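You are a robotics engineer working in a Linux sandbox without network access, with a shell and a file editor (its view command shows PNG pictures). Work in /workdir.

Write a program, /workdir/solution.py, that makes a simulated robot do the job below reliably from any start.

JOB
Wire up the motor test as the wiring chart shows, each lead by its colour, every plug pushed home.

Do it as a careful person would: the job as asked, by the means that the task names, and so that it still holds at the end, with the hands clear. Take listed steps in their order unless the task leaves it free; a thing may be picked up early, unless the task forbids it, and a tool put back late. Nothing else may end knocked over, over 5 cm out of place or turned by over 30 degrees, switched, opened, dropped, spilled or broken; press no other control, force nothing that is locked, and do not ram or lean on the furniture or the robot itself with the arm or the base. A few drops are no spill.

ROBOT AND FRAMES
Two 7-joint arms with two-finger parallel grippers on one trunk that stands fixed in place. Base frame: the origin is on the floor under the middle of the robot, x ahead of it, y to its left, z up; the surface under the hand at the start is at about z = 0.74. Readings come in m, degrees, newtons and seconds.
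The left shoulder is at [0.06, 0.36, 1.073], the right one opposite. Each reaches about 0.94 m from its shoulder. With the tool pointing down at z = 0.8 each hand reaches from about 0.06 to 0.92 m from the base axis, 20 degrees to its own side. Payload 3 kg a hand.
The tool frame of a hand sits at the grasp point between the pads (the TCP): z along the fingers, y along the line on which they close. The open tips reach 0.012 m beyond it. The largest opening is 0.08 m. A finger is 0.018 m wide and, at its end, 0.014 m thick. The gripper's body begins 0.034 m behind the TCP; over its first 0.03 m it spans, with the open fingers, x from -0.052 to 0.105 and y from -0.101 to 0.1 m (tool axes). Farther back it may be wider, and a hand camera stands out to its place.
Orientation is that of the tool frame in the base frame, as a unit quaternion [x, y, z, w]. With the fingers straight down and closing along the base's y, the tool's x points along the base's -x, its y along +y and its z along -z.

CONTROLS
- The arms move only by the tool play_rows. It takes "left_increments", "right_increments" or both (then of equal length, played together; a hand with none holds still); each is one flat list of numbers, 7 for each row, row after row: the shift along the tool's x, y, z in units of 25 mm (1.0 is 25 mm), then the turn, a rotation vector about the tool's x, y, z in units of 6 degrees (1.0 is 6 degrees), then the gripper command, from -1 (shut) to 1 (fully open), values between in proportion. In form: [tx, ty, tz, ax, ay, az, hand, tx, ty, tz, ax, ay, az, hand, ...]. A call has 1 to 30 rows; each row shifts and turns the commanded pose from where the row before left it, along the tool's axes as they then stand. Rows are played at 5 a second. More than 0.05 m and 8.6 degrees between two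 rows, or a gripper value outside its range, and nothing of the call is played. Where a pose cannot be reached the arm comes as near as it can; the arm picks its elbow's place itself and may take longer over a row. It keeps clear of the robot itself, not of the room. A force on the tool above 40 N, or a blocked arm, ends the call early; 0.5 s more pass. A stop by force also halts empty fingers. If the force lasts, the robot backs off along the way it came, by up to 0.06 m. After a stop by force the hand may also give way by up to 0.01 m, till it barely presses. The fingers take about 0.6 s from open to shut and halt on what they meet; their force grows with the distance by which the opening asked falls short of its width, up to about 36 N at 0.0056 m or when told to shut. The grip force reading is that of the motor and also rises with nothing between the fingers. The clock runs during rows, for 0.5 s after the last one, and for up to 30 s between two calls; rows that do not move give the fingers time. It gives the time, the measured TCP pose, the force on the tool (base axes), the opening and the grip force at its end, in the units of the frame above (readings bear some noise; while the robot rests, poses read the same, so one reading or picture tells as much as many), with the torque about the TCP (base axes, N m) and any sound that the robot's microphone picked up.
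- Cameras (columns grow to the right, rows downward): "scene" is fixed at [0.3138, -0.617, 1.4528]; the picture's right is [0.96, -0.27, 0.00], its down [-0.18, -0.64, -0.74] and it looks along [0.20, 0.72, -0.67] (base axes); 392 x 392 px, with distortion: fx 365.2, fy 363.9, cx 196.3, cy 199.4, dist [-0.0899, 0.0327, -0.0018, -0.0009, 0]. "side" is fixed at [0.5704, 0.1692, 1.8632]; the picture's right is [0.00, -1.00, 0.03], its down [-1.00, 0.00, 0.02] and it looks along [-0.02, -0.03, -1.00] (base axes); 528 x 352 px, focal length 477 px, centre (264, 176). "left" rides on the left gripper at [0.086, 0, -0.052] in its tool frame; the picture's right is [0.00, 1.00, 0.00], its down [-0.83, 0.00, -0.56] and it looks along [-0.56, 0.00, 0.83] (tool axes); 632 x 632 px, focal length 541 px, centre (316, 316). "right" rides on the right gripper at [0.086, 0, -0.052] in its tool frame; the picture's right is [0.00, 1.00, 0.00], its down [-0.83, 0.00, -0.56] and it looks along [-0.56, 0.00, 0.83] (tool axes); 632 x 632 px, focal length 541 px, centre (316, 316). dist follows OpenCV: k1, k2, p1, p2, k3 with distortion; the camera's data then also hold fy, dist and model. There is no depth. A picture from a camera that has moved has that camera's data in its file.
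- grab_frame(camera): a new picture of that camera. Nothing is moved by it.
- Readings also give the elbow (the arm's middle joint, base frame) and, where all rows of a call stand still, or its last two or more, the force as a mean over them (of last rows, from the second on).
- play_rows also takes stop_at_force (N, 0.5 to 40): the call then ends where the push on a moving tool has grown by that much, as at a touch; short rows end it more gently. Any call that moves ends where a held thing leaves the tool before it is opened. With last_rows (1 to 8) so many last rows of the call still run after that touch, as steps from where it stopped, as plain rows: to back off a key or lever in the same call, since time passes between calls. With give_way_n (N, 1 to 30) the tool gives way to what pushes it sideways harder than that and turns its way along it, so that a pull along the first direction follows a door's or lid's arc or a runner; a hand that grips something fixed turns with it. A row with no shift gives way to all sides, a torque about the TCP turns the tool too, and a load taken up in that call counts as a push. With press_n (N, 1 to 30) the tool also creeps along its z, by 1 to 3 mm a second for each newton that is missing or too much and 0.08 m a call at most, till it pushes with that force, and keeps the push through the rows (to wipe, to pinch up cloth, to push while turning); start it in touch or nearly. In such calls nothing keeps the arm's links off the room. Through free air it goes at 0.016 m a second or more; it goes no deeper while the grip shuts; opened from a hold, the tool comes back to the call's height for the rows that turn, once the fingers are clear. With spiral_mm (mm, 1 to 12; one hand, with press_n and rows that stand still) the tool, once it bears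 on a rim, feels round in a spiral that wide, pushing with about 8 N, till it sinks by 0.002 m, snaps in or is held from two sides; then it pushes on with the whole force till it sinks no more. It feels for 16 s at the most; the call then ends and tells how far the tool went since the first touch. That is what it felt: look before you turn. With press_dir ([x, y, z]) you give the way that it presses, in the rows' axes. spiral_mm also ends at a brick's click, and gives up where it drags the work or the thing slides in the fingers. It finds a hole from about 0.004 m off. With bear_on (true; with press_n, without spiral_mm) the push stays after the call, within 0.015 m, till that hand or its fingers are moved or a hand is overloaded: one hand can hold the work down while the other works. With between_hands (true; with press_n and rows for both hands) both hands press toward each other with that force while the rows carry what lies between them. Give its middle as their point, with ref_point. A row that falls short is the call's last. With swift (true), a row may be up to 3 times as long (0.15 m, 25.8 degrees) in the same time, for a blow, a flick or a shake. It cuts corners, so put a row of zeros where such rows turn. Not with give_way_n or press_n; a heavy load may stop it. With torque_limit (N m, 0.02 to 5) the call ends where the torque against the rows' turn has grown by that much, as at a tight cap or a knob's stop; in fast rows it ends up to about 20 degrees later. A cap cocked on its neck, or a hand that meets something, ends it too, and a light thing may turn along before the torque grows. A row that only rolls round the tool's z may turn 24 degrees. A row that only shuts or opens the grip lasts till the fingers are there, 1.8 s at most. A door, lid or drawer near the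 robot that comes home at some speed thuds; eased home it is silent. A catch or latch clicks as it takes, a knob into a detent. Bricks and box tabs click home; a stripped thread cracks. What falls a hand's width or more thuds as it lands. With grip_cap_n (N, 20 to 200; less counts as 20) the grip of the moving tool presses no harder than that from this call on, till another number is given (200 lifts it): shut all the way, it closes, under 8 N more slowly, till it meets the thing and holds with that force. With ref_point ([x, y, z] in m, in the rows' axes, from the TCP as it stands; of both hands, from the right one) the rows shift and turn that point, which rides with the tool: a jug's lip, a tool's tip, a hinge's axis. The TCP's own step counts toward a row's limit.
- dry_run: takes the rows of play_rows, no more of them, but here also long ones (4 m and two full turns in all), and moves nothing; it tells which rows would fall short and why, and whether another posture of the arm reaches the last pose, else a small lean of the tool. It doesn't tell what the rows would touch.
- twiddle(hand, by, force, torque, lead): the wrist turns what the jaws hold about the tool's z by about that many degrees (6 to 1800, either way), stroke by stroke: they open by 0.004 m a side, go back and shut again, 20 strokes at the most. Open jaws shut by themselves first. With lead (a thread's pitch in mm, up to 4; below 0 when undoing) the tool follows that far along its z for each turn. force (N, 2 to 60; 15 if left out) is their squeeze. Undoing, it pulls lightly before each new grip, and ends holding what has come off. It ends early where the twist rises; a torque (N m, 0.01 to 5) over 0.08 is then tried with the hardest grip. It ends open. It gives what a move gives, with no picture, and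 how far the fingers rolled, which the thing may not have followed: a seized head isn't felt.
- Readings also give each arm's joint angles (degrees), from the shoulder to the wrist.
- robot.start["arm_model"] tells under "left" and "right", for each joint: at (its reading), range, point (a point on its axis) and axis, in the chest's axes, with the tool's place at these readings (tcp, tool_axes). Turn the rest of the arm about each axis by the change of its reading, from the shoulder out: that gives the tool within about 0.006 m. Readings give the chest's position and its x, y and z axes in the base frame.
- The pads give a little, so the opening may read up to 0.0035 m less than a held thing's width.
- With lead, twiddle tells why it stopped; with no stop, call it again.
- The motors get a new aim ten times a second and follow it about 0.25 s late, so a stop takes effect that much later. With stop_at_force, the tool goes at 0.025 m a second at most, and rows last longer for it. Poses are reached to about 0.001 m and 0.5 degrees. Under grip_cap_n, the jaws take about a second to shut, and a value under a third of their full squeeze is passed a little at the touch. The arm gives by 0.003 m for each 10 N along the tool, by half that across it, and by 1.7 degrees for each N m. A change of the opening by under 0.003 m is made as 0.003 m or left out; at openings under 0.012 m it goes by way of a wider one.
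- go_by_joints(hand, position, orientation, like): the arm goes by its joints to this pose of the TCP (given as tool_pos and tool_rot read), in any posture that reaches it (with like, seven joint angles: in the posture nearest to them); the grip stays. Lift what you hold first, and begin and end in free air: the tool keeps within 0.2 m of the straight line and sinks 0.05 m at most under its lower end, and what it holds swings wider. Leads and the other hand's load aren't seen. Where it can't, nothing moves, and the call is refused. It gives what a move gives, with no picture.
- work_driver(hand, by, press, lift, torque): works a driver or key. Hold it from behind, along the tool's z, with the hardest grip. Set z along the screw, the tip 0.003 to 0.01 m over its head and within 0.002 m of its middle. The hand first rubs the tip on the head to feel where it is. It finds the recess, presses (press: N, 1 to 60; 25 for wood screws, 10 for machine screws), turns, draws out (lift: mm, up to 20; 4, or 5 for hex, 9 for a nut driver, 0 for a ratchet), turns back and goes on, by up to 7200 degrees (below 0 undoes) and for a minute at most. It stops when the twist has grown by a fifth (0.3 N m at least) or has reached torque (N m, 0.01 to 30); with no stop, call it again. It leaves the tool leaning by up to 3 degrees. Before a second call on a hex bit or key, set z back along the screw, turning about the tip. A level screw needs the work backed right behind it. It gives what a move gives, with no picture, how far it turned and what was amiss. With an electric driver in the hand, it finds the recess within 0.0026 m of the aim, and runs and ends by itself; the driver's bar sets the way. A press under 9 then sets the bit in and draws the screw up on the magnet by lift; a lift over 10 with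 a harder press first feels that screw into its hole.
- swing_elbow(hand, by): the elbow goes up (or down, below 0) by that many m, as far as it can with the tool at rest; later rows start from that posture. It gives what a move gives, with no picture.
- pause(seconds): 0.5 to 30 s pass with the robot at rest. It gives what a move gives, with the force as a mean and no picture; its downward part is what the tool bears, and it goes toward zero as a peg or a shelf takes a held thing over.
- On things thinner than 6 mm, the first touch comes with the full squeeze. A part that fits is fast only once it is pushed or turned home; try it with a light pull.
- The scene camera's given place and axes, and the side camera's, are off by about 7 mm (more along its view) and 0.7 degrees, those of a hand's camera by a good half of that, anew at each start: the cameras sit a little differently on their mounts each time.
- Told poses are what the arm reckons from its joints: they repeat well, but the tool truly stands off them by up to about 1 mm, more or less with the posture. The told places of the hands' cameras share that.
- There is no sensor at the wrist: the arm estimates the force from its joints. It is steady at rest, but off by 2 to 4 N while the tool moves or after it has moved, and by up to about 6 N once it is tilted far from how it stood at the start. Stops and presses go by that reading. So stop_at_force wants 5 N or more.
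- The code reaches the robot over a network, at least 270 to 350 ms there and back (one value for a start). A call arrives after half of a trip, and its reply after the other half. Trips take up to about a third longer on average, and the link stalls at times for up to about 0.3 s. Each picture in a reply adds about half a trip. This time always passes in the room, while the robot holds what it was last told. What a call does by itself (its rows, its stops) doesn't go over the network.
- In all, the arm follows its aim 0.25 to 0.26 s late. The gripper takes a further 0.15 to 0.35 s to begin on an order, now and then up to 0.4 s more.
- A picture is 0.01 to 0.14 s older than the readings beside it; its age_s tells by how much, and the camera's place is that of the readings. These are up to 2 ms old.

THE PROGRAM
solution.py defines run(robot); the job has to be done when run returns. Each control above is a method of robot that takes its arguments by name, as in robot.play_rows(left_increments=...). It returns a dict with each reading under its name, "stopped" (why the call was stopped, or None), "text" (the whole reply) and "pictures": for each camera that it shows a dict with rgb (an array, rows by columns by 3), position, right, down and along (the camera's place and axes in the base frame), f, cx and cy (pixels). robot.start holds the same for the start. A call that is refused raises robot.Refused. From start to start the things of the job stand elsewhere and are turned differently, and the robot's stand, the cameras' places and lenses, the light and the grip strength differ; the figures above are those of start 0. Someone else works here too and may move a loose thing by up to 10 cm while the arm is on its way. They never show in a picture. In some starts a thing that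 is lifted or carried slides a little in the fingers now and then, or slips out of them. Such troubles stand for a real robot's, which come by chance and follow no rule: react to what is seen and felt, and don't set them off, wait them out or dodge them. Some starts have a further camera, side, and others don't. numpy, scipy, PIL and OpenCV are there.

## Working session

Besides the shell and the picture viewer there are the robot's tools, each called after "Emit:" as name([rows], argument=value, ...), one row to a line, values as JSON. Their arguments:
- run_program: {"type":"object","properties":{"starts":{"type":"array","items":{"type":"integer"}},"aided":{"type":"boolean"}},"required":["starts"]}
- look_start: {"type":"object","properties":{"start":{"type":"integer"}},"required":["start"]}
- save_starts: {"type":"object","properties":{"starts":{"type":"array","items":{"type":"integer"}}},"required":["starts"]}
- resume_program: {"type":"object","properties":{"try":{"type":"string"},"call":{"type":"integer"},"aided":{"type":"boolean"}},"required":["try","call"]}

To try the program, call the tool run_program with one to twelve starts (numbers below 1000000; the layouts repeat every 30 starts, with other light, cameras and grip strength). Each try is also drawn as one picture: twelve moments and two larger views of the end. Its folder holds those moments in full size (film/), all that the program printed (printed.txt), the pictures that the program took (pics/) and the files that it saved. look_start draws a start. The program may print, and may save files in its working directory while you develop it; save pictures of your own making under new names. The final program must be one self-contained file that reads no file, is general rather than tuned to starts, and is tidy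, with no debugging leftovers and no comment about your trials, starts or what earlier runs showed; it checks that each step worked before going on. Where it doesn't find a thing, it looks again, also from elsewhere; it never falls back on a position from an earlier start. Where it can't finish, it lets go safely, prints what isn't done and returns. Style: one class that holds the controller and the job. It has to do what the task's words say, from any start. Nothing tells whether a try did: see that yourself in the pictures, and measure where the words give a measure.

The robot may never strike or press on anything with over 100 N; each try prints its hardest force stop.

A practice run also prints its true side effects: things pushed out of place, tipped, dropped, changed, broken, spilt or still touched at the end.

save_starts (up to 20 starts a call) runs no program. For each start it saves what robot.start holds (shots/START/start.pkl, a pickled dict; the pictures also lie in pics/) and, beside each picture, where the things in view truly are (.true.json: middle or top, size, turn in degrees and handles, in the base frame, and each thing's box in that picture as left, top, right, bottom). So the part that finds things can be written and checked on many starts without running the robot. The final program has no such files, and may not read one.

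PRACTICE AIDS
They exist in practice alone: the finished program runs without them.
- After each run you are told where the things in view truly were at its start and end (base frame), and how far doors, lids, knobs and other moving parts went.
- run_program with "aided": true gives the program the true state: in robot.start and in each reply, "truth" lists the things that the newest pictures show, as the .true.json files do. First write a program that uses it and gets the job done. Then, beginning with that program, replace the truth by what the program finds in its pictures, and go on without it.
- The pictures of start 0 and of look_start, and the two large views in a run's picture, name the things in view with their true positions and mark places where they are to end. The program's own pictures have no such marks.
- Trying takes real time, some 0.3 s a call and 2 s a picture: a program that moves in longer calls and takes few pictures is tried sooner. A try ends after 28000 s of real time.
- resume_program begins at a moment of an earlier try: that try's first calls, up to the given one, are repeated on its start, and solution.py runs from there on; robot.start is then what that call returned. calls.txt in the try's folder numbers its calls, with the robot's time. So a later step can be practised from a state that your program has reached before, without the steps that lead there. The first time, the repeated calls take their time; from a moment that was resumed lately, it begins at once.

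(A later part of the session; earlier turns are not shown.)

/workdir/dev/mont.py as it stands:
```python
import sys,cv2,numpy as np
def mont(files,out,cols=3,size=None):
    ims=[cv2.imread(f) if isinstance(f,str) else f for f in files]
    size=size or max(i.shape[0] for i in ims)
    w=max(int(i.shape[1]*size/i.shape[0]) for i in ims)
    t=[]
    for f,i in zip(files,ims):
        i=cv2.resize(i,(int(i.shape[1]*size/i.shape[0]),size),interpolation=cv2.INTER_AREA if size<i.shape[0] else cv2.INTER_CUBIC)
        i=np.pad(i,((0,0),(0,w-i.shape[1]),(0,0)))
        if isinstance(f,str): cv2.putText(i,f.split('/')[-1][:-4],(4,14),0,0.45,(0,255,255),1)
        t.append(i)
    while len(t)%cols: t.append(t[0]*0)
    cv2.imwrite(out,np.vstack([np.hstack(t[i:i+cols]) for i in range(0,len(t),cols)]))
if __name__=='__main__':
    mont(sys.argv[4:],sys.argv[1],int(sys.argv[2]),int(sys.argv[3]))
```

```bash
cd /workdir; sed -n 420,900p src/d_job.py
```

```text
        grasp = self.approach(colour)
        hand = grasp.hand
        note("grasp", colour, hand, grasp.place, grasp.attitude.round(), grasp.kind.upper().replace("LIFT", "RUNUP") * (span(grasp.landing, grasp.place) > 0), grasp.landing, "cost %.1f score %.2f" % (grasp.cost, grasp.plug.score), self.middle(grasp.plug), round(bearing(grasp.plug.axis)), "TRUE", true_plugs(colour))  #D
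        self.cables.pop(colour, None)
        if not self.take(grasp):
            self.remember_miss(grasp)
            raise Setback(f"the {colour} plug could not be lifted where it lay")
        axes, way = self.axes(hand), np.sign(grasp.plug.axis @ self.axes(hand)[:, 0])
        middle = (self.middle(grasp.plug) - self.place(hand)) @ axes * [1, 0, 1]
        self.held[hand] = Thing(colour=colour, axis=np.array([way, 0, 0]), front=middle + [way * BARREL / 2, 0, 0])
        self.carry(hand, [goal(grasp.place + UP * 0.05, grasp.attitude, step=0.015)])
        if self.snags.get(colour):
            self.draw_out(hand, self.snags[colour])
        else:
            self.lift(hand)
        return grasp

    def hanging(self, hand, point, height, inset):
        """The goal in which a lead's other plug hangs this high, as near over a point as the arm allows."""
        shoulder, z = self.shoulder(hand), TABLE + HANG + height
        reach = np.clip(span(point, shoulder) - inset, 0.28, 0.66 - 0.9 * max(z - 1.24, 0))
        place = shoulder + reach * heading(bearing(point - shoulder))
        return goal([*place[:2], z], (20 * SIDE[hand], 0, 0), step=0.035)

    def lift(self, hand):
        """Lifts a plug: with a slack cable if the other one is seated, else till the lead hangs free."""
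        colour, spot = self.held[hand].colour, self.place(hand)
        loose = len(self.open_sockets(colour)) == 2
        if not loose:
            way = self.anchor(colour) - spot
            spot = spot + unit(way) * max(span(way, (0, 0)) - 0.24, 0)
        self.carry(hand, [goal([*spot[:2], 0.97], (self.attitude(hand)[0], 0, 0), step=0.02)])
        self.untwist(hand)
        if loose:
            self.carry(hand, [self.hanging(hand, spot, 0, 0), self.hanging(hand, spot, 0.11, 0.05)])

    def draw_out(self, hand, snag):
        """Takes a plug round to the side of the box that its cable runs under, and lifts it there.

        Pulled level, the cable would drag the box by a foot. From the side a low box only rocks till
        the cable has slipped past; the stand could tip over, so the other hand holds it up.
        """
        helper, attitude = OTHER[hand], (self.attitude(hand)[0], 0, 0)
        path = [self.place(hand)] + [point for point in np.linspace(self.place(hand), snag.place, 8)
                                     if self.reaches(hand, point, attitude[0])]
        height = next(z for z in np.arange(0.85, 1, 0.01) if all(
            self.gap(self.hand_points([*point[:2], z], attitude, 0.012)).min() > 0.012 for point in path))
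        note("outward", snag.boxes, len(path), path[-1], height)  #D
        self.surveyed = False
        self.carry(hand, [goal([*point[:2], height], attitude, step=0.02) for point in (path[0], path[-1])])
        if not self.under_stand(self.held[hand].colour) or snag.side != SIDE[hand]:
            return self.lift(hand)
        rest = self.raise_stand(helper, snag.side)
        try:
            self.lift(hand)
        finally:
            if rest and self.width(helper) > 0.03:
                self.move({helper: [rest]})
            self.set_fingers(helper, 0.07)
            self.send(helper, self.parking(helper))

    def raise_stand(self, hand, side):
        """Takes the motor beside its saddle and raises that end of the stand; gives the goal that lowers it."""
        stand = self.boxes["stand"]
        attitude = (stand.yaw + 90 * side, 0, -25)
        for along, height in ((0.024, 0.031), (0.028, 0.033), (0.021, 0.034)):
            grip = self.on_box(stand, 0.005, 0.006 + along * side) + UP * height
            if not (self.send(hand, goal(grip + UP * 0.045, attitude, 0.07)) and self.creep(hand, goal(grip, attitude))):
                break
            if (0.036 < self.set_fingers(hand, 0) < 0.046
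                    and self.move({hand: [goal(grip + UP * 0.022, attitude, step=0.006)]})):
                return goal(grip - UP * 0.002, attitude, step=0.006)
            self.set_fingers(hand, 0.07)
        return None

    def carry(self, hand, goals, others=None):
        """Moves a held plug and makes sure that it came along."""
        arrived = self.move({hand: goals, **(others or {})})
        if self.width(hand) < 0.007:
            raise Setback(f"the {self.held.pop(hand).colour} plug slipped out of the fingers")
        if not arrived:
            raise Setback("an arm did not get where it was sent")

    def lay_out(self, hand, socket, later):
        """Lands the free plug of a hanging lead on open table near the first socket."""
        colour = self.held[hand].colour
        spot = self.laid[colour] = self.free_spot(hand, colour, socket, later)
        if self.snags.pop(colour, None):
            self.sight_held(hand)
        inset = 0.05 * self.held[hand].axis[0]
        self.carry(hand, [self.hanging(hand, spot, 0.11, inset), self.hanging(hand, spot, 0.01, inset)])
        return self.turning_place(hand, spot + 0.17 * heading(bearing(socket - spot)))

    def put_down(self, hand):
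        """Lays the held plug on open table, its back toward the lead's other end, and lets it go."""
        held = self.held[hand]
        anchor = self.anchor(held.colour)
        anchor = self.place(hand) if anchor is None else anchor
        spot = self.free_spot(hand, held.colour, anchor, self.open_sockets(held.colour))
        low, high = self.yaw_range(hand, spot)
        yaw = self.wrist_yaw(hand, bearing(anchor - spot) + 180 * (held.axis[0] < -0.5))
        yaw = SIDE[hand] * np.clip(SIDE[hand] * yaw, low + 10, high - 10)
        depth = max(0.012, *(held.front[2] + held.axis[2] * length + radius
                             for length, radius in ((PIN, 0.002), (0, RADIUS), (-0.042, 0.004))))
        self.visit(hand, goal([*spot[:2], TABLE + depth + 0.04], (yaw, 0, 0)))
        self.creep(hand, goal([*spot[:2], TABLE + depth + 0.002], (yaw, 0, 0)))
        del self.held[hand]
        self.laid[held.colour] = spot
        self.used_spots[held.colour].append(spot)
        self.set_fingers(hand, 0.026)
        self.rise(hand, 0.87)

    # ------------------------------------------------------------------ turning a plug in the hand

    def held_plug(self, hand):
        held, axes = self.held[hand], self.axes(hand)
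        return Thing(colour=held.colour, front=self.place(hand) + axes @ held.front, axis=axes @ held.axis)

    def slant(self, hand):
        """The angle from the fingers to the held plug, counted toward the camera."""
        return bearing(self.held[hand].axis[::-2])

    def sits_well(self, hand, name):
        """Whether the held plug points as this socket needs it, and stands out as far as it should."""
        held, (best, most) = self.held[hand], self.slants(hand, name)
        return (best - 18 < self.slant(hand) < most and abs(held.front[2] - PROUD) < 0.007
                and abs(self.middle(held)[0]) < 0.006)

    @staticmethod
    def grip(slant):
        """Where, in the tool's axes, the face is of a barrel that is well held at this slant."""
        return (PROUD - BARREL / 2) * UP + BARREL / 2 * heading(slant)[[1, 2, 0]]

    def refit(self, view, plug, leeway):
        """Corrects the place of a plug that is between a hand's fingers, if its face shows clearly."""
        side = view.tool_axes[:, 1]
        fit = self.fit_plug(view, plug, np.column_stack([plug.axis, side, np.cross(plug.axis, side)]), leeway)
        best = fit if fit.face > 0.45 else plug  #D
        note("held", "score %.2f sides %.2f face %.2f" % (getattr(plug, "score", 0), fit.sides, fit.face), "front", ((best.front - view.tool) @ view.tool_axes * 1000).round(1), "slant %.1f" % np.degrees(np.arctan2(*(best.axis @ view.tool_axes)[::2])), "TRUE", [((np.array(c) - view.tool) @ view.tool_axes * 1000).round(1).tolist() + [y, t] for c, y, t in true_plugs(plug.colour) if span(c, view.tool) < 0.05 and abs(c[2] - view.tool[2]) < 0.04])  #D
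        return fit if fit.face > 0.45 else plug

    def sight_held(self, hand):
        """Looks how the held plug sits between the pads by now; gives the view."""
        view, plug = self.look(hand), self.held_plug(hand)
        found = self.find_held(view, plug, range(-100, 101, 5))
        self.note_held(hand, self.refit(view, found if found.score > 1.3 else plug, (1, 1, 1, 0.1, 0.3)))
        return view

    def note_held(self, hand, plug):
        axes = self.axes(hand)
        self.held[hand] = Thing(colour=plug.colour, front=(plug.front - self.place(hand)) @ axes,
                                axis=unit(plug.axis @ axes * [1, 0, 1]))

    def turn_plug(self, hand, where, new_slant):
        """Has the other hand hold the pin while this one takes the barrel at a new slant."""
        helper, yaw, clearance = OTHER[hand], 90 * SIDE[hand], 0.0046
        aim = 125 + min(new_slant, 0) / 2

        def pointing(plug):
            return bearing([-plug.axis[2], plug.axis[1] * -SIDE[hand]]) % 360

        def at_pin(plug, back):
            attitude = (yaw, 0, pointing(plug) - 200)
            return goal(plug.front + plug.axis * clearance - tool_axes(attitude)[:, 2] * (0.012 + back), attitude,
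                        0.026, 0.045 if back else 0.02)

        wanted = Thing(front=where, axis=tool_axes((yaw, 0, aim))[:, 2])
        for _ in range(4):
            slant = self.slant(hand)
            if not -40 < slant < 108:
                raise Setback(f"the {self.held[hand].colour} plug lay the wrong way in the fingers")
            attitude = (yaw, 0, np.clip(aim - slant, 25, 132))
            self.carry(hand, [goal(where - tool_axes(attitude) @ self.held[hand].front, attitude, step=0.03)],
                       {helper: [at_pin(wanted, 0.2)]})
            self.sight_held(hand)
            plug = self.held_plug(hand)
            if abs(self.slant(hand) - slant) < 10:
                self.must_move({helper: [at_pin(plug, 0.03), at_pin(plug, 0)]})
                width = self.set_fingers(helper, 0)
                if 0.0012 < width < 0.0045:
                    break
                clearance += 0.0013 if width > 0.0045 else -0.001
                self.set_fingers(helper, 0.026)
                self.move({helper: [at_pin(plug, 0.12)]})
        else:
            raise Setback(f"the pin of the {plug.colour} plug was missed")
        try:
            self.set_fingers(hand, 0.03)
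            attitude, grip = (yaw, 0, pointing(plug) - new_slant), self.grip(new_slant)
            self.must_move({hand: [goal(plug.front - tool_axes(attitude) @ grip, attitude)]})
            plug = self.refit(self.look(hand), plug, (2, 1.5, 1.5, 0.2, 2))
            self.note_held(hand, plug)
            if np.abs(self.held[hand].front - grip).max() > 0.0015:
                self.must_move({hand: [goal(plug.front - tool_axes(attitude) @ grip, attitude)]})
                self.note_held(hand, plug)
        finally:
            width = self.set_fingers(hand, 0)
            self.set_fingers(helper, 0.026)
            self.move({helper: [at_pin(plug, 0.06)]})
        if not 0.009 < width < 0.0128:
            raise Setback(f"the {plug.colour} plug was not taken over")
        self.carry(hand, [goal(self.place(hand), (yaw / 2, 0, 0))], {helper: [self.parking(helper)]})

    # ------------------------------------------------------------------ plugging in

    def tip_in_hand(self, hand):
        """The tip of the held pin in the tool's axes; pictures show it too far along the line of sight."""
        held = self.held[hand]
        return held.front + held.axis * PIN + self.tip_error[hand] * np.array([0.7, 0, -1])

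    def tip(self, hand):
        return self.place(hand) + self.axes(hand) @ self.tip_in_hand(hand)

    def over(self, hand, hole, height, yaw, step=0.045):
        """The goal in which the held plug stands upright with its tip this high over the hole."""
        attitude = (yaw, 0, -self.slant(hand))
        return goal(hole + UP * height - tool_axes(attitude) @ self.tip_in_hand(hand), attitude, step=step)

    def sight_socket(self, hand, name, yaw, lift):
        """Looks at a socket from above, or from beside where it glares; gives its hole and the view."""
        hole = self.socket(name)
        for shift in ((0, 0, 0), (0, 0.04, 0), (0, -0.04, 0), (0.04, 0, 0.02)):
            self.carry(hand, lift + [self.over(hand, hole + turned(yaw) @ shift, 0.065, yaw, 0.03)])
            view, lift = self.sight_held(hand), []
            found, clearness = self.find_ring(view, hole, 0.016)
            note("ring", ((found - hole) * 1000).round(1), "%.2f" % clearness)  #D
            if not self.sits_well(hand, name):
                raise Slid(f"the {self.held[hand].colour} plug slid in the fingers")
            if clearness > (0.07 if span(found, hole) < (0.006 if name in self.doubted else 0.0025) else 0.14):
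                self.boxes[name.split()[0]].place += found - hole
                self.surveyed = self.surveyed and span(found, hole) < 0.008
                return found, view
        self.doubted.add(name)
        self.surveyed = False
        raise Setback(f"the socket {name} was not where it had been")

    def line_up(self, hand, name, yaw):
        """Clears a socket of cables and brings the pin close over it; gives the place of its hole."""
        high, lift = self.over(hand, self.socket(name), 0.97 - PROUD - PIN - self.socket(name)[2], yaw), []
        if self.twists(hand, high):
            self.swing_to(hand, high)
        for length in (0.014, 0.02, 0.026, None):
            hole, view = self.sight_socket(hand, name, yaw, lift)
            way = self.cable_over(view, hole, self.laid)
            if way is None or length is None:
                break
            lift = self.sweep(hand, hole, yaw, way, length)
        self.carry(hand, [self.over(hand, hole, 0.04, yaw, 0.03), self.over(hand, hole, 0.014, yaw, 0.02)])
        closer, clearness = self.find_ring(self.sight_held(hand), hole, 0.004)
        note("ring", ((closer - hole) * 1000).round(1), "%.2f" % clearness)  #D
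        if not self.sits_well(hand, name):
            raise Slid(f"the {self.held[hand].colour} plug slid in the fingers")
        return closer if clearness > 0.08 else hole

    def sweep(self, hand, hole, yaw, way, length):
        """Pushes a cable off a socket with the held plug's pin; gives the goals that lift it again."""
        def room(way):
            end = self.over(hand, hole + way * length, 0, yaw)
            return self.gap(self.hand_points(end.place, end.attitude, 0.012)).min()

        way = way if room(way) > min(0.002, room(-way)) else -way
        start, end = hole - way * 0.011, hole + way * length
        note("sweep", way, length, room(way))  #D
        self.carry(hand, [self.over(hand, start, 0.04, yaw, 0.03), self.over(hand, start, 0.012, yaw, 0.02)])
        self.move({hand: [self.over(hand, start, 0.0005, yaw, 0.004), self.over(hand, end, 0.0005, yaw, 0.004)]},
                  stop_at_force=8)
        return [self.over(hand, end - way * 0.003, 0.01, yaw, 0.005), self.over(hand, end, 0.04, yaw, 0.03)]

    def insert(self, hand, name):
        """Presses the held plug into a socket and lets go of it there."""
        colour = self.held[hand].colour
        yaw = self.plugging_yaw(hand, name, self.anchor(colour))
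        note("insert", name, hand, "yaw", yaw)  #D
        hole = self.line_up(hand, name, yaw)
        for mouth in self.feel_for(hand, hole, yaw):
            snapped, stayed = self.press(hand, 26)
            if snapped and stayed:
                self.tip_error[hand] += 0.4 * np.clip(hole[2] - PIN - self.tip(hand)[2], -0.002, 0.002)
                break
            if snapped or self.tip(hand)[2] < mouth[2] - 0.0065:
                if not self.ease_home(hand, mouth, (yaw, 0, -self.slants(hand, name)[0]), snapped):
                    self.stuck.add(name)
                break
        else:
            raise Slid(f"the {colour} plug did not find the socket {name}")
        note("home", name, name not in self.stuck, ((self.tip(hand) - hole) @ tool_axes((yaw, 0, 0)) * 1000).round(1), "tip_error %.1f" % (1000 * self.tip_error[hand]))  #D
        self.home[name] = colour
        del self.held[hand]
        self.set_fingers(hand, 0.024)
        self.move({hand: [goal(self.place(hand) + UP * 0.03, self.attitude(hand), step=0.015),
                          goal([*self.place(hand)[:2], 0.99], self.attitude(hand))]})

    def feel_for(self, hand, hole, yaw):
        """Pecks round a hole with the pin; yields the place of its mouth whenever the pin sinks in.

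        The picture tells the tip's place only along a slanting line of sight, so the height of a
        touch beside the hole also tells how far beside it was.
        """
        sight = self.axes(hand) @ (self.tip_in_hand(hand) - CAMERA_PLACE)
        slant = sight * [1, 1, 0] / -sight[2]
        ahead = unit(slant)
        aside = np.cross(UP, ahead)
        touches = []
        for forth, side in ((0, 0), (0, 0), (1.3, 0), (-1.3, 0), (0, 1.4), (0, -1.4), (2.6, 0), (-2.6, 0),
                            (1.3, 1.4), (-1.3, -1.4), (1.3, -1.4), (-1.3, 1.4)):
            late = min(touches, default=0)
            mouth = hole + (forth * ahead + side * aside) / 1000 + 0.7 * late * slant - UP * late
            for _ in range(2):
                self.carry(hand, [self.over(hand, mouth, 0.003, yaw, 0.005)])
                if span(self.tip(hand), mouth) < 0.0006:
                    break
            stroke = (mouth - UP * 0.0055 - self.tip(hand)) @ self.axes(hand)
            start = self.tip(hand)  #D
            depth = 0
            for stroke in (stroke, 0.003 * unit(stroke), 0.003 * unit(stroke)):
                ran = self.play({hand: [self.row(hand, stroke / 2)] * 2}, 1)
                before, depth = depth, mouth[2] - self.tip(hand)[2]
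                note("peck", (forth, side), "start", ((start - mouth) * 1000).round(1), "end", ((self.tip(hand) - mouth) * 1000).round(1), "depth %.1f" % ((depth + late) * 1000), "F", self.force(hand))  #D
                if not (ran and max(0.0018, before + 0.0005) < depth < 0.0047):
                    break
            if ran and depth >= 0.0047:
                yield mouth
            touches.append(min(depth + late, 0.002))
            self.play({hand: [self.row(hand, 0.013 * UP @ self.axes(hand))]})
            if min(touches) < -0.005:
                return

    def press(self, hand, push):
        """Pushes the held plug down and eases off; tells whether it snapped, and whether it stayed down.

        Under load the arm gives way outward, which would cock the plug, so the push leans inward.
        """
        outward = heading(bearing(self.place(hand) - self.shoulder(hand)))
        way = (unit(-UP - 0.22 * outward) @ self.axes(hand)).tolist()
        ran = self.play({hand: [self.row(hand)] * 8}, press_n=push, press_dir=way)
        snapped, deepest = "snap" in str(self.state.get("heard")), self.place(hand)[2]
        note("press", push, snapped, self.tip(hand), "F", self.force(hand), "w", self.width(hand))  #D
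        self.play({hand: [self.row(hand)] * 4}, press_n=4, press_dir=way)
        note("rise %.2f" % (1000 * (self.place(hand)[2] - deepest)), "SPRANG" * bool(self.place(hand)[2] >= deepest + 0.0003), self.state.get("heard"))  #D
        return snapped, not ran or self.place(hand)[2] < deepest + 0.0003

    def ease_home(self, hand, mouth, attitude, snapped):
        """Lets a plug that binds in its socket right itself, takes it anew and presses again."""
        for _ in range(3):
            standing = Thing(colour=self.held[hand].colour, axis=-UP,
                             front=np.append(mouth[:2], self.held_plug(hand).front[2]))
            self.set_fingers(hand, 0.018)
            standing = self.refit(self.look(hand), standing, (2, 1.5, 1, 2, 2))
            self.move({hand: [goal(standing.front - tool_axes(attitude) @ self.grip(-attitude[2]), attitude)]})
            if self.set_fingers(hand, 0) < 0.007:
                raise Setback(f"the {standing.colour} plug fell out of its socket")
            self.note_held(hand, standing)
            heard, stayed = self.press(hand, 30)
            snapped = snapped or heard
            if snapped and stayed:
                return True
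        return False

    # ------------------------------------------------------------------ the job

    def wire(self, colour):
        """Brings one loose plug of this colour into a socket, or to where it is easier to take."""
        sockets, grasp = self.open_sockets(colour), self.pick(colour)
        hand = grasp.hand
        name = min(sockets, key=lambda n: (not self.serves(hand, n), n in BACK_ROW, self.stretch(hand, n)))
        if len(sockets) == 2:
            where = self.lay_out(hand, self.socket(name), [n for n in sockets if n != name or not grasp.direct])
        else:
            where = self.turning_place(hand, self.anchor(colour) + [-0.15, -0.04 * SIDE[hand], 0])
        if not grasp.direct:
            return self.put_down(hand)
        for _ in range(3):
            if not self.sits_well(hand, name):
                self.turn_plug(hand, where, self.slants(hand, name)[0])
            try:
                return self.insert(hand, name)
            except Setback as setback:
                note("SLID", setback)  #D
                trouble = setback
            if hand not in self.held:
                raise trouble
            self.untwist(hand)
            if not isinstance(trouble, Slid):
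                break
        # Let go upright, a plug may stay hanging on a pad by its cable.
        self.surveyed = False
        self.turn_plug(hand, where, 90)
        raise trouble

    def recover(self):
        """Lays down what is held and lifts the hands."""
        for hand in SIDE:
            if hand in self.held and self.width(hand) < 0.007:
                del self.held[hand]
            if hand not in self.held:
                self.opening[hand] = max(self.opening[hand], 0.024)
            self.rise(hand, 0.95)
        for hand in list(self.held):
            self.put_down(hand)

    def next_lead(self, vain):
        """Chooses the next lead; a troublesome one waits.

        One that is under the stand is freed first. Then come the front sockets, as cables fall toward the robot.
        """
        leads = [colour for colour in LEADS if self.open_sockets(colour) and vain[colour] < 12]
        return min(leads, default=None, key=lambda colour: (
            vain[colour] // 6, len(self.open_sockets(colour)), not self.under_stand(colour),
            sum(name in BACK_ROW for name in self.chart[colour]), span(*map(self.socket, self.chart[colour]))))

    def check_seated(self):
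        """Looks at every seated plug, and takes those that are gone off the list."""
        self.survey()
        note("seated", {name: round(max(self.stands_at(view, self.socket(name), c) for view in self.overview), 2) for name, c in self.home.items()})  #D
        gone = [name for name, colour in self.home.items()
                if all(self.stands_at(view, self.socket(name), colour) < 0.45 for view in self.overview)]
        for name in gone:
            del self.home[name]
            self.stuck.discard(name)
        return not gone

    def work(self):
        """Wires lead after lead; after setbacks it takes a new look at the table."""
        vain, setbacks = dict.fromkeys([None, *LEADS], 0), 0
        while vain[None] < 5:
            colour, seated = None, len(self.home)
            try:
                self.recover()
                if not self.surveyed:
                    self.check_seated()
                colour = self.next_lead(vain)
                if setbacks >= DEV_SETBACKS or self.state["clock"] > 1900:  #D
                    self.check_seated()  #D
                    break  #D
                if colour:
                    note("=====", colour, self.open_sockets(colour))  #D
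                    self.wire(colour)
                elif self.check_seated():
                    break
            except (Setback, ValueError) as setback:
                note("SETBACK", setback, "" if isinstance(setback, Setback) else __import__("traceback").format_exc())  #D
                setbacks += 1
                self.surveyed = self.surveyed and setbacks % 3 > 0
            vain[colour] += len(self.home) <= seated
        self.finish()

    def finish(self):
        """Lets go, takes the hands clear and says how far the job got."""
        for step in (self.recover, self.clear_hands):
            try:
                step()
            except (Setback, ValueError) as setback:
                print(f"While clearing up: {setback}.")
        undone = ([f"no {colour} plug in {name}" for colour in self.chart for name in self.open_sockets(colour)]
                  + [f"the plug in {name} may not be home" for name in sorted(self.stuck)])
        if not self.chart:
            undone = ["nothing is wired, as the boxes or the chart could not be made out"]
        print("Not done: " + "; ".join(undone) + "." if undone else "All plugs are home as the chart shows.")
```

```bash
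cd /workdir; awk '$1>=505' runs/038_start13/log.txt | cut -c1-220 | head -90
```

```text
505 1068    move right [ 0.7556 -0.0504  0.8888] [180.   0.   1.] err [0.7 0.1 0.4] F [-2.5  1.7 -0.3] w 0.0111 q [  21   51    4   69   -4   60 -154]
506 1068 held score 1.97 sides 0.62 face 0.58 front [-1.9  0.4 21.2] slant -5.8 TRUE [[-0.4, -0.3, 12.2, -262.0, 1]]
506 1068 ring [-0.9 -1.6  0. ] 0.25
507 1071    move right [ 0.7539 -0.0522  0.8382] [180.   0.   6.] err [ 0.3  0.3 -0.5] F [-3.1  1.1 -1.2] w 0.0111 q [  22   51    3   77   -6   47 -152]
508 1071 held score 0.00 sides 0.62 face 0.55 front [-2.   0.4 20.7] slant -5.8 TRUE [[-0.5, 0.1, 11.7, -262.0, 6]]
508 1071 ring [-0.4 -0.4  0. ] 0.30
509 1073    move right [ 0.7537 -0.0525  0.8267] [180.   0.   6.] err [-0.4  0.7  0.4] F [-3.1  1.8 -1.3] w 0.0111 q [  22   52    3   76   -6   47 -152]
510 1074    move right [ 0.7537 -0.0525  0.8267] [180.   0.   6.] err [-0.1 -1.2 -0.1] F [-2.8  1.2 -1.4] w 0.0111 q [  22   52    3   77   -7   46 -152]
511 1076 peck (0, 0) start [ 0.1 -1.2  2.9] end [-0.2 -0.  -1.9] depth 1.9 F [-5.9 -0.3  6.7]
512 1077 peck (0, 0) start [ 0.1 -1.2  2.9] end [-0.2 -0.  -2.4] depth 2.4 F [-7.  -1.8 10.2]
514 1079    move right [ 0.7525 -0.0525  0.8247] [180.   0.   6.] err [ 0.3 -0.8  0.5] F [-2.8  1.3  1.4] w 0.0111 q [  22   52    3   77   -7   46 -152]
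515 1080    move right [ 0.7525 -0.0525  0.8247] [180.   0.   6.] err [ 0.5 -0.4 -0.2] F [-2.5  0.6  1.3] w 0.0111 q [  23   52    2   77   -5   46 -153]
516 1082 peck (0, 0) start [ 0.6 -0.3  2.8] end [ 1.1 -0.2  0. ] depth 2.0 F [-5.  -2.5  8.6]
518 1084    move right [ 0.7512 -0.0526  0.8247] [180.   0.   6.] err [0.7 0.1 0.8] F [-3.3 -0.4 -0.3] w 0.0111 q [  23   52    2   77   -5   46 -152]
519 1085    move right [ 0.7512 -0.0526  0.8247] [180.   0.   6.] err [-0.2  0.3  0.6] F [-2.9  1.  -0.2] w 0.0111 q [  23   52    2   77   -6   46 -152]
520 1086 peck (1.3, 0) start [-0.1  0.1  3.6] end [ 1.3 -0.2 -0.1] depth 2.1 F [-2.6  0.2  8.5]
522 1088    move right [ 0.7538 -0.0525  0.8247] [180.   0.   6.] err [-0.6  0.3  0.5] F [-3.3  0.  -1.4] w 0.0111 q [  23   52    2   76   -5   46 -152]
523 1090    move right [ 0.7538 -0.0525  0.8247] [180.   0.   6.] err [0.4 0.7 1.3] F [-5.1  1.4  0.4] w 0.0111 q [  23   53    2   76   -6   46 -152]
524 1091 peck (-1.3, 0) start [0.4 0.7 4.3] end [0.5 0.7 4.3] depth -2.3 F [-9.1  1.  16.2]
526 1093    move right [ 0.7551 -0.0539  0.829 ] [180.   0.   6.] err [0.  0.4 0.5] F [-3.7  1.3 -2.4] w 0.0111 q [  23   52    2   76   -6   47 -152]
527 1094 peck (0, 1.4) start [0.  0.3 3.5] end [0.3 0.4 0.1] depth -2.4 F [-8.5 -0.3  7.9]
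529 1096    move right [ 0.7551 -0.0511  0.8291] [180.   0.   6.] err [ 0.2 -0.2  1. ] F [-3.7  0.5 -0.7] w 0.0111 q [  23   52    2   76   -6   47 -152]
530 1098 peck (0, -1.4) start [ 0.2 -0.3  4. ] end [ 0.1 -0.3 -0.2] depth -2.2 F [-7.5 -1.3  8.2]
532 1100    move right [ 0.7525 -0.0525  0.8291] [180.   0.   6.] err [0.2 0.1 0.7] F [-3.9  2.8 -0.5] w 0.0111 q [  22   52    3   77   -6   46 -152]
533 1101 peck (2.6, 0) start [0.2 0.1 3.7] end [ 0.1 -0.1 -3.4] depth 1.0 F [-4.  -0.9  0.5]
534 1103 peck (2.6, 0) start [0.2 0.1 3.7] end [ 0.3 -0.1 -4.2] depth 1.8 F [-5.7 -1.8  3.9]
535 1104 peck (2.6, 0) start [0.2 0.1 3.7] end [ 0.4 -0.1 -4.7] depth 2.3 F [-4.2 -1.9  6.7]
536 1107 press 26 False [ 0.7552 -0.0529  0.7859] F [-5.3 -3.5 27.3] w 0.0115
537 1108 rise 0.00  None
538 1115    fingers right 0.018 0.0181 0.1
539 1115 held score 0.00 sides 0.93 face 0.48 front [-1.4  0.8 20.8] slant -3.9 TRUE [[0.0, 0.5, 10.8, -262.0, 4]]
540 1116    move right [ 0.7547 -0.0533  0.8189] [180.   0.   0.] err [-1.9  0.4 -5.1] F [-3.1 -0.4  0.7] w 0.0181 q [  21   57    5   68   -5   55 -154]
541 1118    fingers right 0 0.0115 27.8
542 1120 press 30 True [ 0.7572 -0.0535  0.7788] F [ 0.   0.9 27.6] w 0.0115
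543 1122 rise 0.20  None
543 1122 home switch OUT True [ 2.   0.6 12.1] tip_error 2.0
544 1124    fingers right 0.024 0.0244 0.2
545 1126    move right [ 0.753 -0.053  0.99 ] [180.  -0.   0.] err [-0.5  0.  -4.9] F [-3.6  1.  -2.5] w 0.0244 q [  19   45    8   65   -5   71 -154]
546 1130    swing left [0.42 0.48 1.1 ] [0. 0. 0.] [-19 -31   0 145   0  66 -19] None
547 1134    swing right [ 0.42 -0.48  1.1 ] [0. 0. 0.] [-18 -32   0 145   0  66 -18] None
548 1136    move left [0.5746 0.47   1.1541] [ 0.  0. 22.] err [-0.3  0.2 -0.2] F [ 2.6 -1.8 -1.4] w 0.0444 q [-16   8   6  93  -4 100 -10]
548 1136    move right [ 0.5746 -0.36    1.1541] [ 0.  0. 22.] err [ 0.9  0.  -0.6] F [-3.3  1.9 -0.6] w 0.0444 q [-11   7  12  95  -1 100   1]
551 1139    move left [0.6346 0.24   1.1541] [ 0.  0. 22.] err [-0.3 -0.1 -0.9] F [ 1.6 -3.3  0.4] w 0.0444 q [ -1  22  15  75   0 106  14]
551 1139    move right [ 0.6346 -0.1     1.1541] [ 0.  0. 22.] err [-0.4 -0.8  0.8] F [-2.4  0.9  0.5] w 0.0444 q [  9  32  20  60   0 109  27]
554 1143    move left [0.3542 0.2    1.1171] [0. 0. 3.] err [ 1.  -0.3  0. ] F [ 1.2 -1.3  0.7] w 0.0444 q [  6 -41  18 147  13  76  16]
554 1143    move right [ 0.3542 -0.14    1.1171] [0. 0. 3.] err [-0.2  0.1 -2.1] F [-3.2  1.1  0.6] w 0.0444 q [  9 -36  23 143  15  74  23]
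557 1146    move left [0.42 0.48 1.1 ] [0. 0. 0.] err [-0.8 -0.1 -0.4] F [ 0.4 -0.9  0.7] w 0.0444 q [-10 -32  -7 145  -4  66 -15]
558 1148    swing right [ 0.42 -0.48  1.1 ] [0. 0. 0.] [-19 -31   0 145   0  67 -19] None
559 1152    move left [0.3646 0.4    1.1541] [ 0.  0. 22.] err [-0.6  0.   0.2] F [ 2.1  0.2 -1.4] w 0.0444 q [ -7 -31   1 134  -2  99  -6]
559 1152    move right [ 0.3646 -0.12    1.1541] [ 0.  0. 22.] err [-0.9  1.7 -2.3] F [-2.7  0.1 -1.2] w 0.0444 q [ -3 -22  30 124  19  96  22]
561 1152 seated {'stand D': 0.96, 'voltmeter POS': 0.95, 'voltmeter NEG': 0.99, 'stand C': 0.98, 'stand A': 0.97, 'supply NEG': 0.95, 'stand B': 0.95, 'ammeter NEG': 0.96, 'supply POS': 0.94, 'switch IN': 0.97, 'ammeter 
562 1155    move left [0.42 0.48 1.1 ] [0. 0. 0.] err [ 0.  -0.6  0.5] F [ 1.7 -0.7 -0.6] w 0.0444 q [-10 -31  -7 145  -4  67 -15]
563 1157    swing right [ 0.42 -0.48  1.1 ] [0. 0. 0.] [-18 -31   0 145   0  67 -19] None
```

View /workdir/runs/038_start13/film.png

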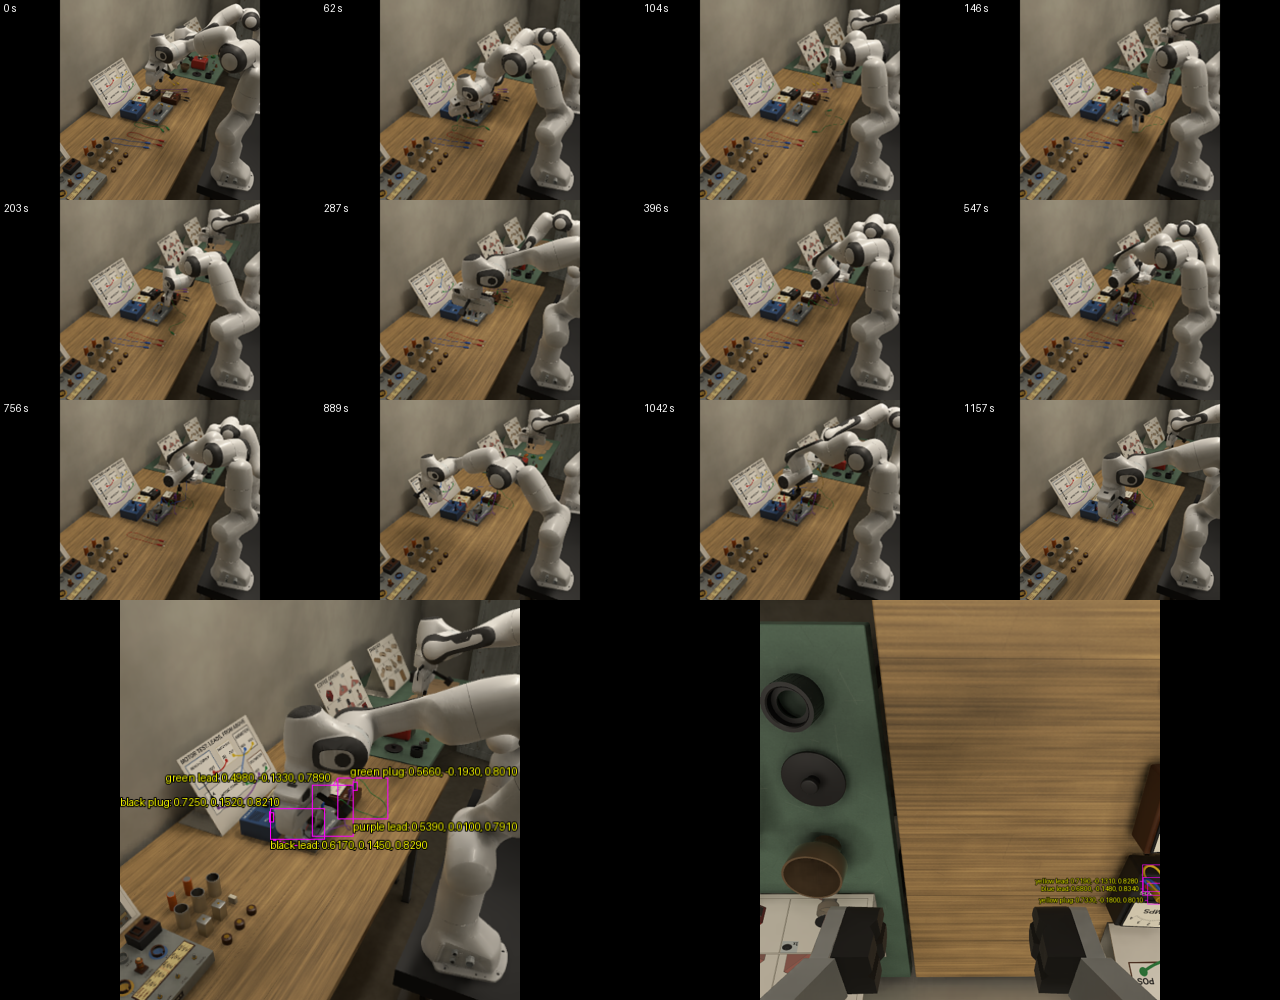

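```bash
cd /workdir/dev; cat h.py | head -40; cat pk.py; cat t38.py; python3 t38.py 038_start13 yellow 500 563 | cut -c1-200 | tail -30
```

```text
import sys; sys.path.insert(0,'/workdir/dev')
import sol
from sol import *
from mont import mont
def quiet(): sol.note=lambda *a:None
def surveyed(run):
    f='/workdir/runs/%s/w.pkl'%run
    w=Wiring(Tape(None,'/workdir/runs/'+run,9999))
    if os.path.exists(f):
        d=pickle.load(open(f,'rb')); w.cameras,w.boxes,w.chart=d[:3]; w.overview=[w.develop(s) for s in shots(run)[:6]]
    else:
        w.survey(); pickle.dump((w.cameras,w.boxes,w.chart),open(f,'wb'))
    return w
def tape(run):
    f=open('/workdir/runs/%s/tape.pkl'%run,'rb'); o=[]
    try:
        while 1: o.append(pickle.load(f))
    except Exception: return o
def shots(run,only=None):
    o=[]
    for n,(name,kw,r) in enumerate(tape(run)):
        if isinstance(r,str): continue
        if name!='grab_frame': st=r; continue
        h=kw['camera']; p=r['pictures'][h]
        if only is not None and n not in only or h not in SIDE: continue
        o.append(Thing(n=n,hand=h,rgb=cv2.imdecode(p['rgb'],1).astype('f4'),focal=p['f'],centre=np.array([p['cx'],p['cy']])-0.5,place=np.array(p['position']),axes=np.array([p[k] for k in('right','down','along')]).T,tool=np.array(st[h+'_tool_pos']),tool_axes=Rotation.from_quat(st[h+'_tool_rot']).as_matrix(),width=st[h+'_opening'],truth=r.get('truth')))
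    return o
def topview(views,res=0.002,z=TABLE):
    G=lattice(np.arange(0.95,0.2,-res),np.arange(0.75,-0.65,-res),z); m=0;c=1e-6
    for v in views:
        wh=pixels(v,G); wt=sample(v.free,wh)[...,None]*np.exp(-((wh-v.centre)**2).sum(2,keepdims=True)/90**2).astype('f8')*1e20
        m=m+wt*sample(v.rgb,wh)*400/np.median(v.rgb.sum(2)); c=c+wt
    return np.clip(m/c,0,255).astype('u1')[...,::-1].copy(),G
from h import *
# usage: pk.py out cols size run:n,n run:n
out,cols,size=sys.argv[1],int(sys.argv[2]),int(sys.argv[3]); ims=[]
for a in sys.argv[4:]:
    run,ns=a.split(':'); 
    for s in shots(run,[int(x) for x in ns.split(',')]):
        im=cv2.resize(s.rgb.astype('u1')[...,::-1].copy(),(size,size),interpolation=cv2.INTER_AREA)
        cv2.putText(im,'%s %d %s'%(run,s.n,s.hand[0]),(5,16),0,0.5,(0,255,255),1); ims.append(im)
while len(ims)%cols: ims.append(ims[0]*0)
cv2.imwrite(out,np.vstack([np.hstack(ims[i:i+cols]) for i in range(0,len(ims),cols)]))
from h import *
run,col,a,b=sys.argv[1],sys.argv[2],int(sys.argv[3]),int(sys.argv[4]); last=None
for n,(name,kw,r) in enumerate(tape(run)):
    if isinstance(r,str) or not a<=n<=b: continue
    s=[(x['centre'],x['yaw']-90,x['tilt']) for x in r.get('truth') or [] if x['name']==col+' plug']
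    if s!=last: print(n,name[:4],s)
    last=s
513 play [([0.733, -0.18, 0.801], -4.0, 0), ([0.754, -0.051, 0.816], -262.0, 6)]
514 play [([0.733, -0.18, 0.801], -4.0, 0), ([0.754, -0.053, 0.814], -262.0, 6)]
515 play [([0.733, -0.18, 0.801], -4.0, 0), ([0.754, -0.053, 0.813], -262.0, 6)]
516 play [([0.733, -0.18, 0.801], -4.0, 0), ([0.754, -0.053, 0.811], -262.0, 7)]
517 play [([0.733, -0.18, 0.801], -4.0, 0), ([0.753, -0.052, 0.817], -262.0, 7)]
518 play [([0.733, -0.18, 0.801], -4.0, 0), ([0.753, -0.053, 0.815], -262.0, 7)]
519 play [([0.733, -0.18, 0.801], -4.0, 0), ([0.752, -0.052, 0.814], -262.0, 7)]
520 play [([0.733, -0.18, 0.801], -4.0, 0), ([0.753, -0.053, 0.811], -262.0, 8)]
521 play [([0.733, -0.18, 0.801], -4.0, 0), ([0.753, -0.053, 0.817], -261.0, 8)]
522 play [([0.733, -0.18, 0.801], -4.0, 0), ([0.754, -0.052, 0.814], -262.0, 8)]
523 play [([0.733, -0.18, 0.801], -4.0, 0), ([0.755, -0.052, 0.815], -262.0, 8)]
525 play [([0.733, -0.18, 0.801], -4.0, 0), ([0.755, -0.053, 0.816], -262.0, 8)]
526 play [([0.733, -0.18, 0.801], -4.0, 0), ([0.756, -0.054, 0.818], -262.0, 8)]
527 play [([0.733, -0.18, 0.801], -4.0, 0), ([0.756, -0.054, 0.815], -261.0, 8)]
528 play [([0.733, -0.18, 0.801], -4.0, 0), ([0.756, -0.054, 0.822], -261.0, 8)]
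529 play [([0.733, -0.18, 0.801], -4.0, 0), ([0.756, -0.051, 0.819], -261.0, 8)]
530 play [([0.733, -0.18, 0.801], -4.0, 0), ([0.756, -0.051, 0.815], -261.0, 7)]
531 play [([0.733, -0.18, 0.801], -4.0, 0), ([0.756, -0.051, 0.822], -261.0, 7)]
532 play [([0.733, -0.18, 0.801], -4.0, 0), ([0.754, -0.053, 0.819], -261.0, 7)]
533 play [([0.733, -0.18, 0.801], -4.0, 0), ([0.754, -0.053, 0.812], -262.0, 7)]
534 play [([0.733, -0.18, 0.801], -4.0, 0), ([0.754, -0.053, 0.811], -262.0, 7)]
535 play [([0.733, -0.18, 0.801], -4.0, 0), ([0.754, -0.053, 0.81], -261.0, 7)]
536 play [([0.733, -0.18, 0.801], -4.0, 0), ([0.754, -0.053, 0.808], -261.0, 6)]
537 play [([0.733, -0.18, 0.801], -4.0, 0), ([0.755, -0.053, 0.808], -261.0, 6)]
538 play [([0.733, -0.18, 0.801], -4.0, 0), ([0.755, -0.053, 0.808], -262.0, 4)]
541 play [([0.733, -0.18, 0.801], -4.0, 0), ([0.755, -0.053, 0.808], -262.0, 3)]
542 play [([0.733, -0.18, 0.801], -4.0, 0), ([0.756, -0.053, 0.802], -261.0, 3)]
543 play [([0.733, -0.18, 0.801], -4.0, 0), ([0.756, -0.053, 0.803], -261.0, 3)]
544 play [([0.733, -0.18, 0.801], -4.0, 0), ([0.756, -0.053, 0.803], -262.0, 2)]
545 play [([0.733, -0.18, 0.801], -4.0, 0), ([0.756, -0.053, 0.804], -262.0, 2)]
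```

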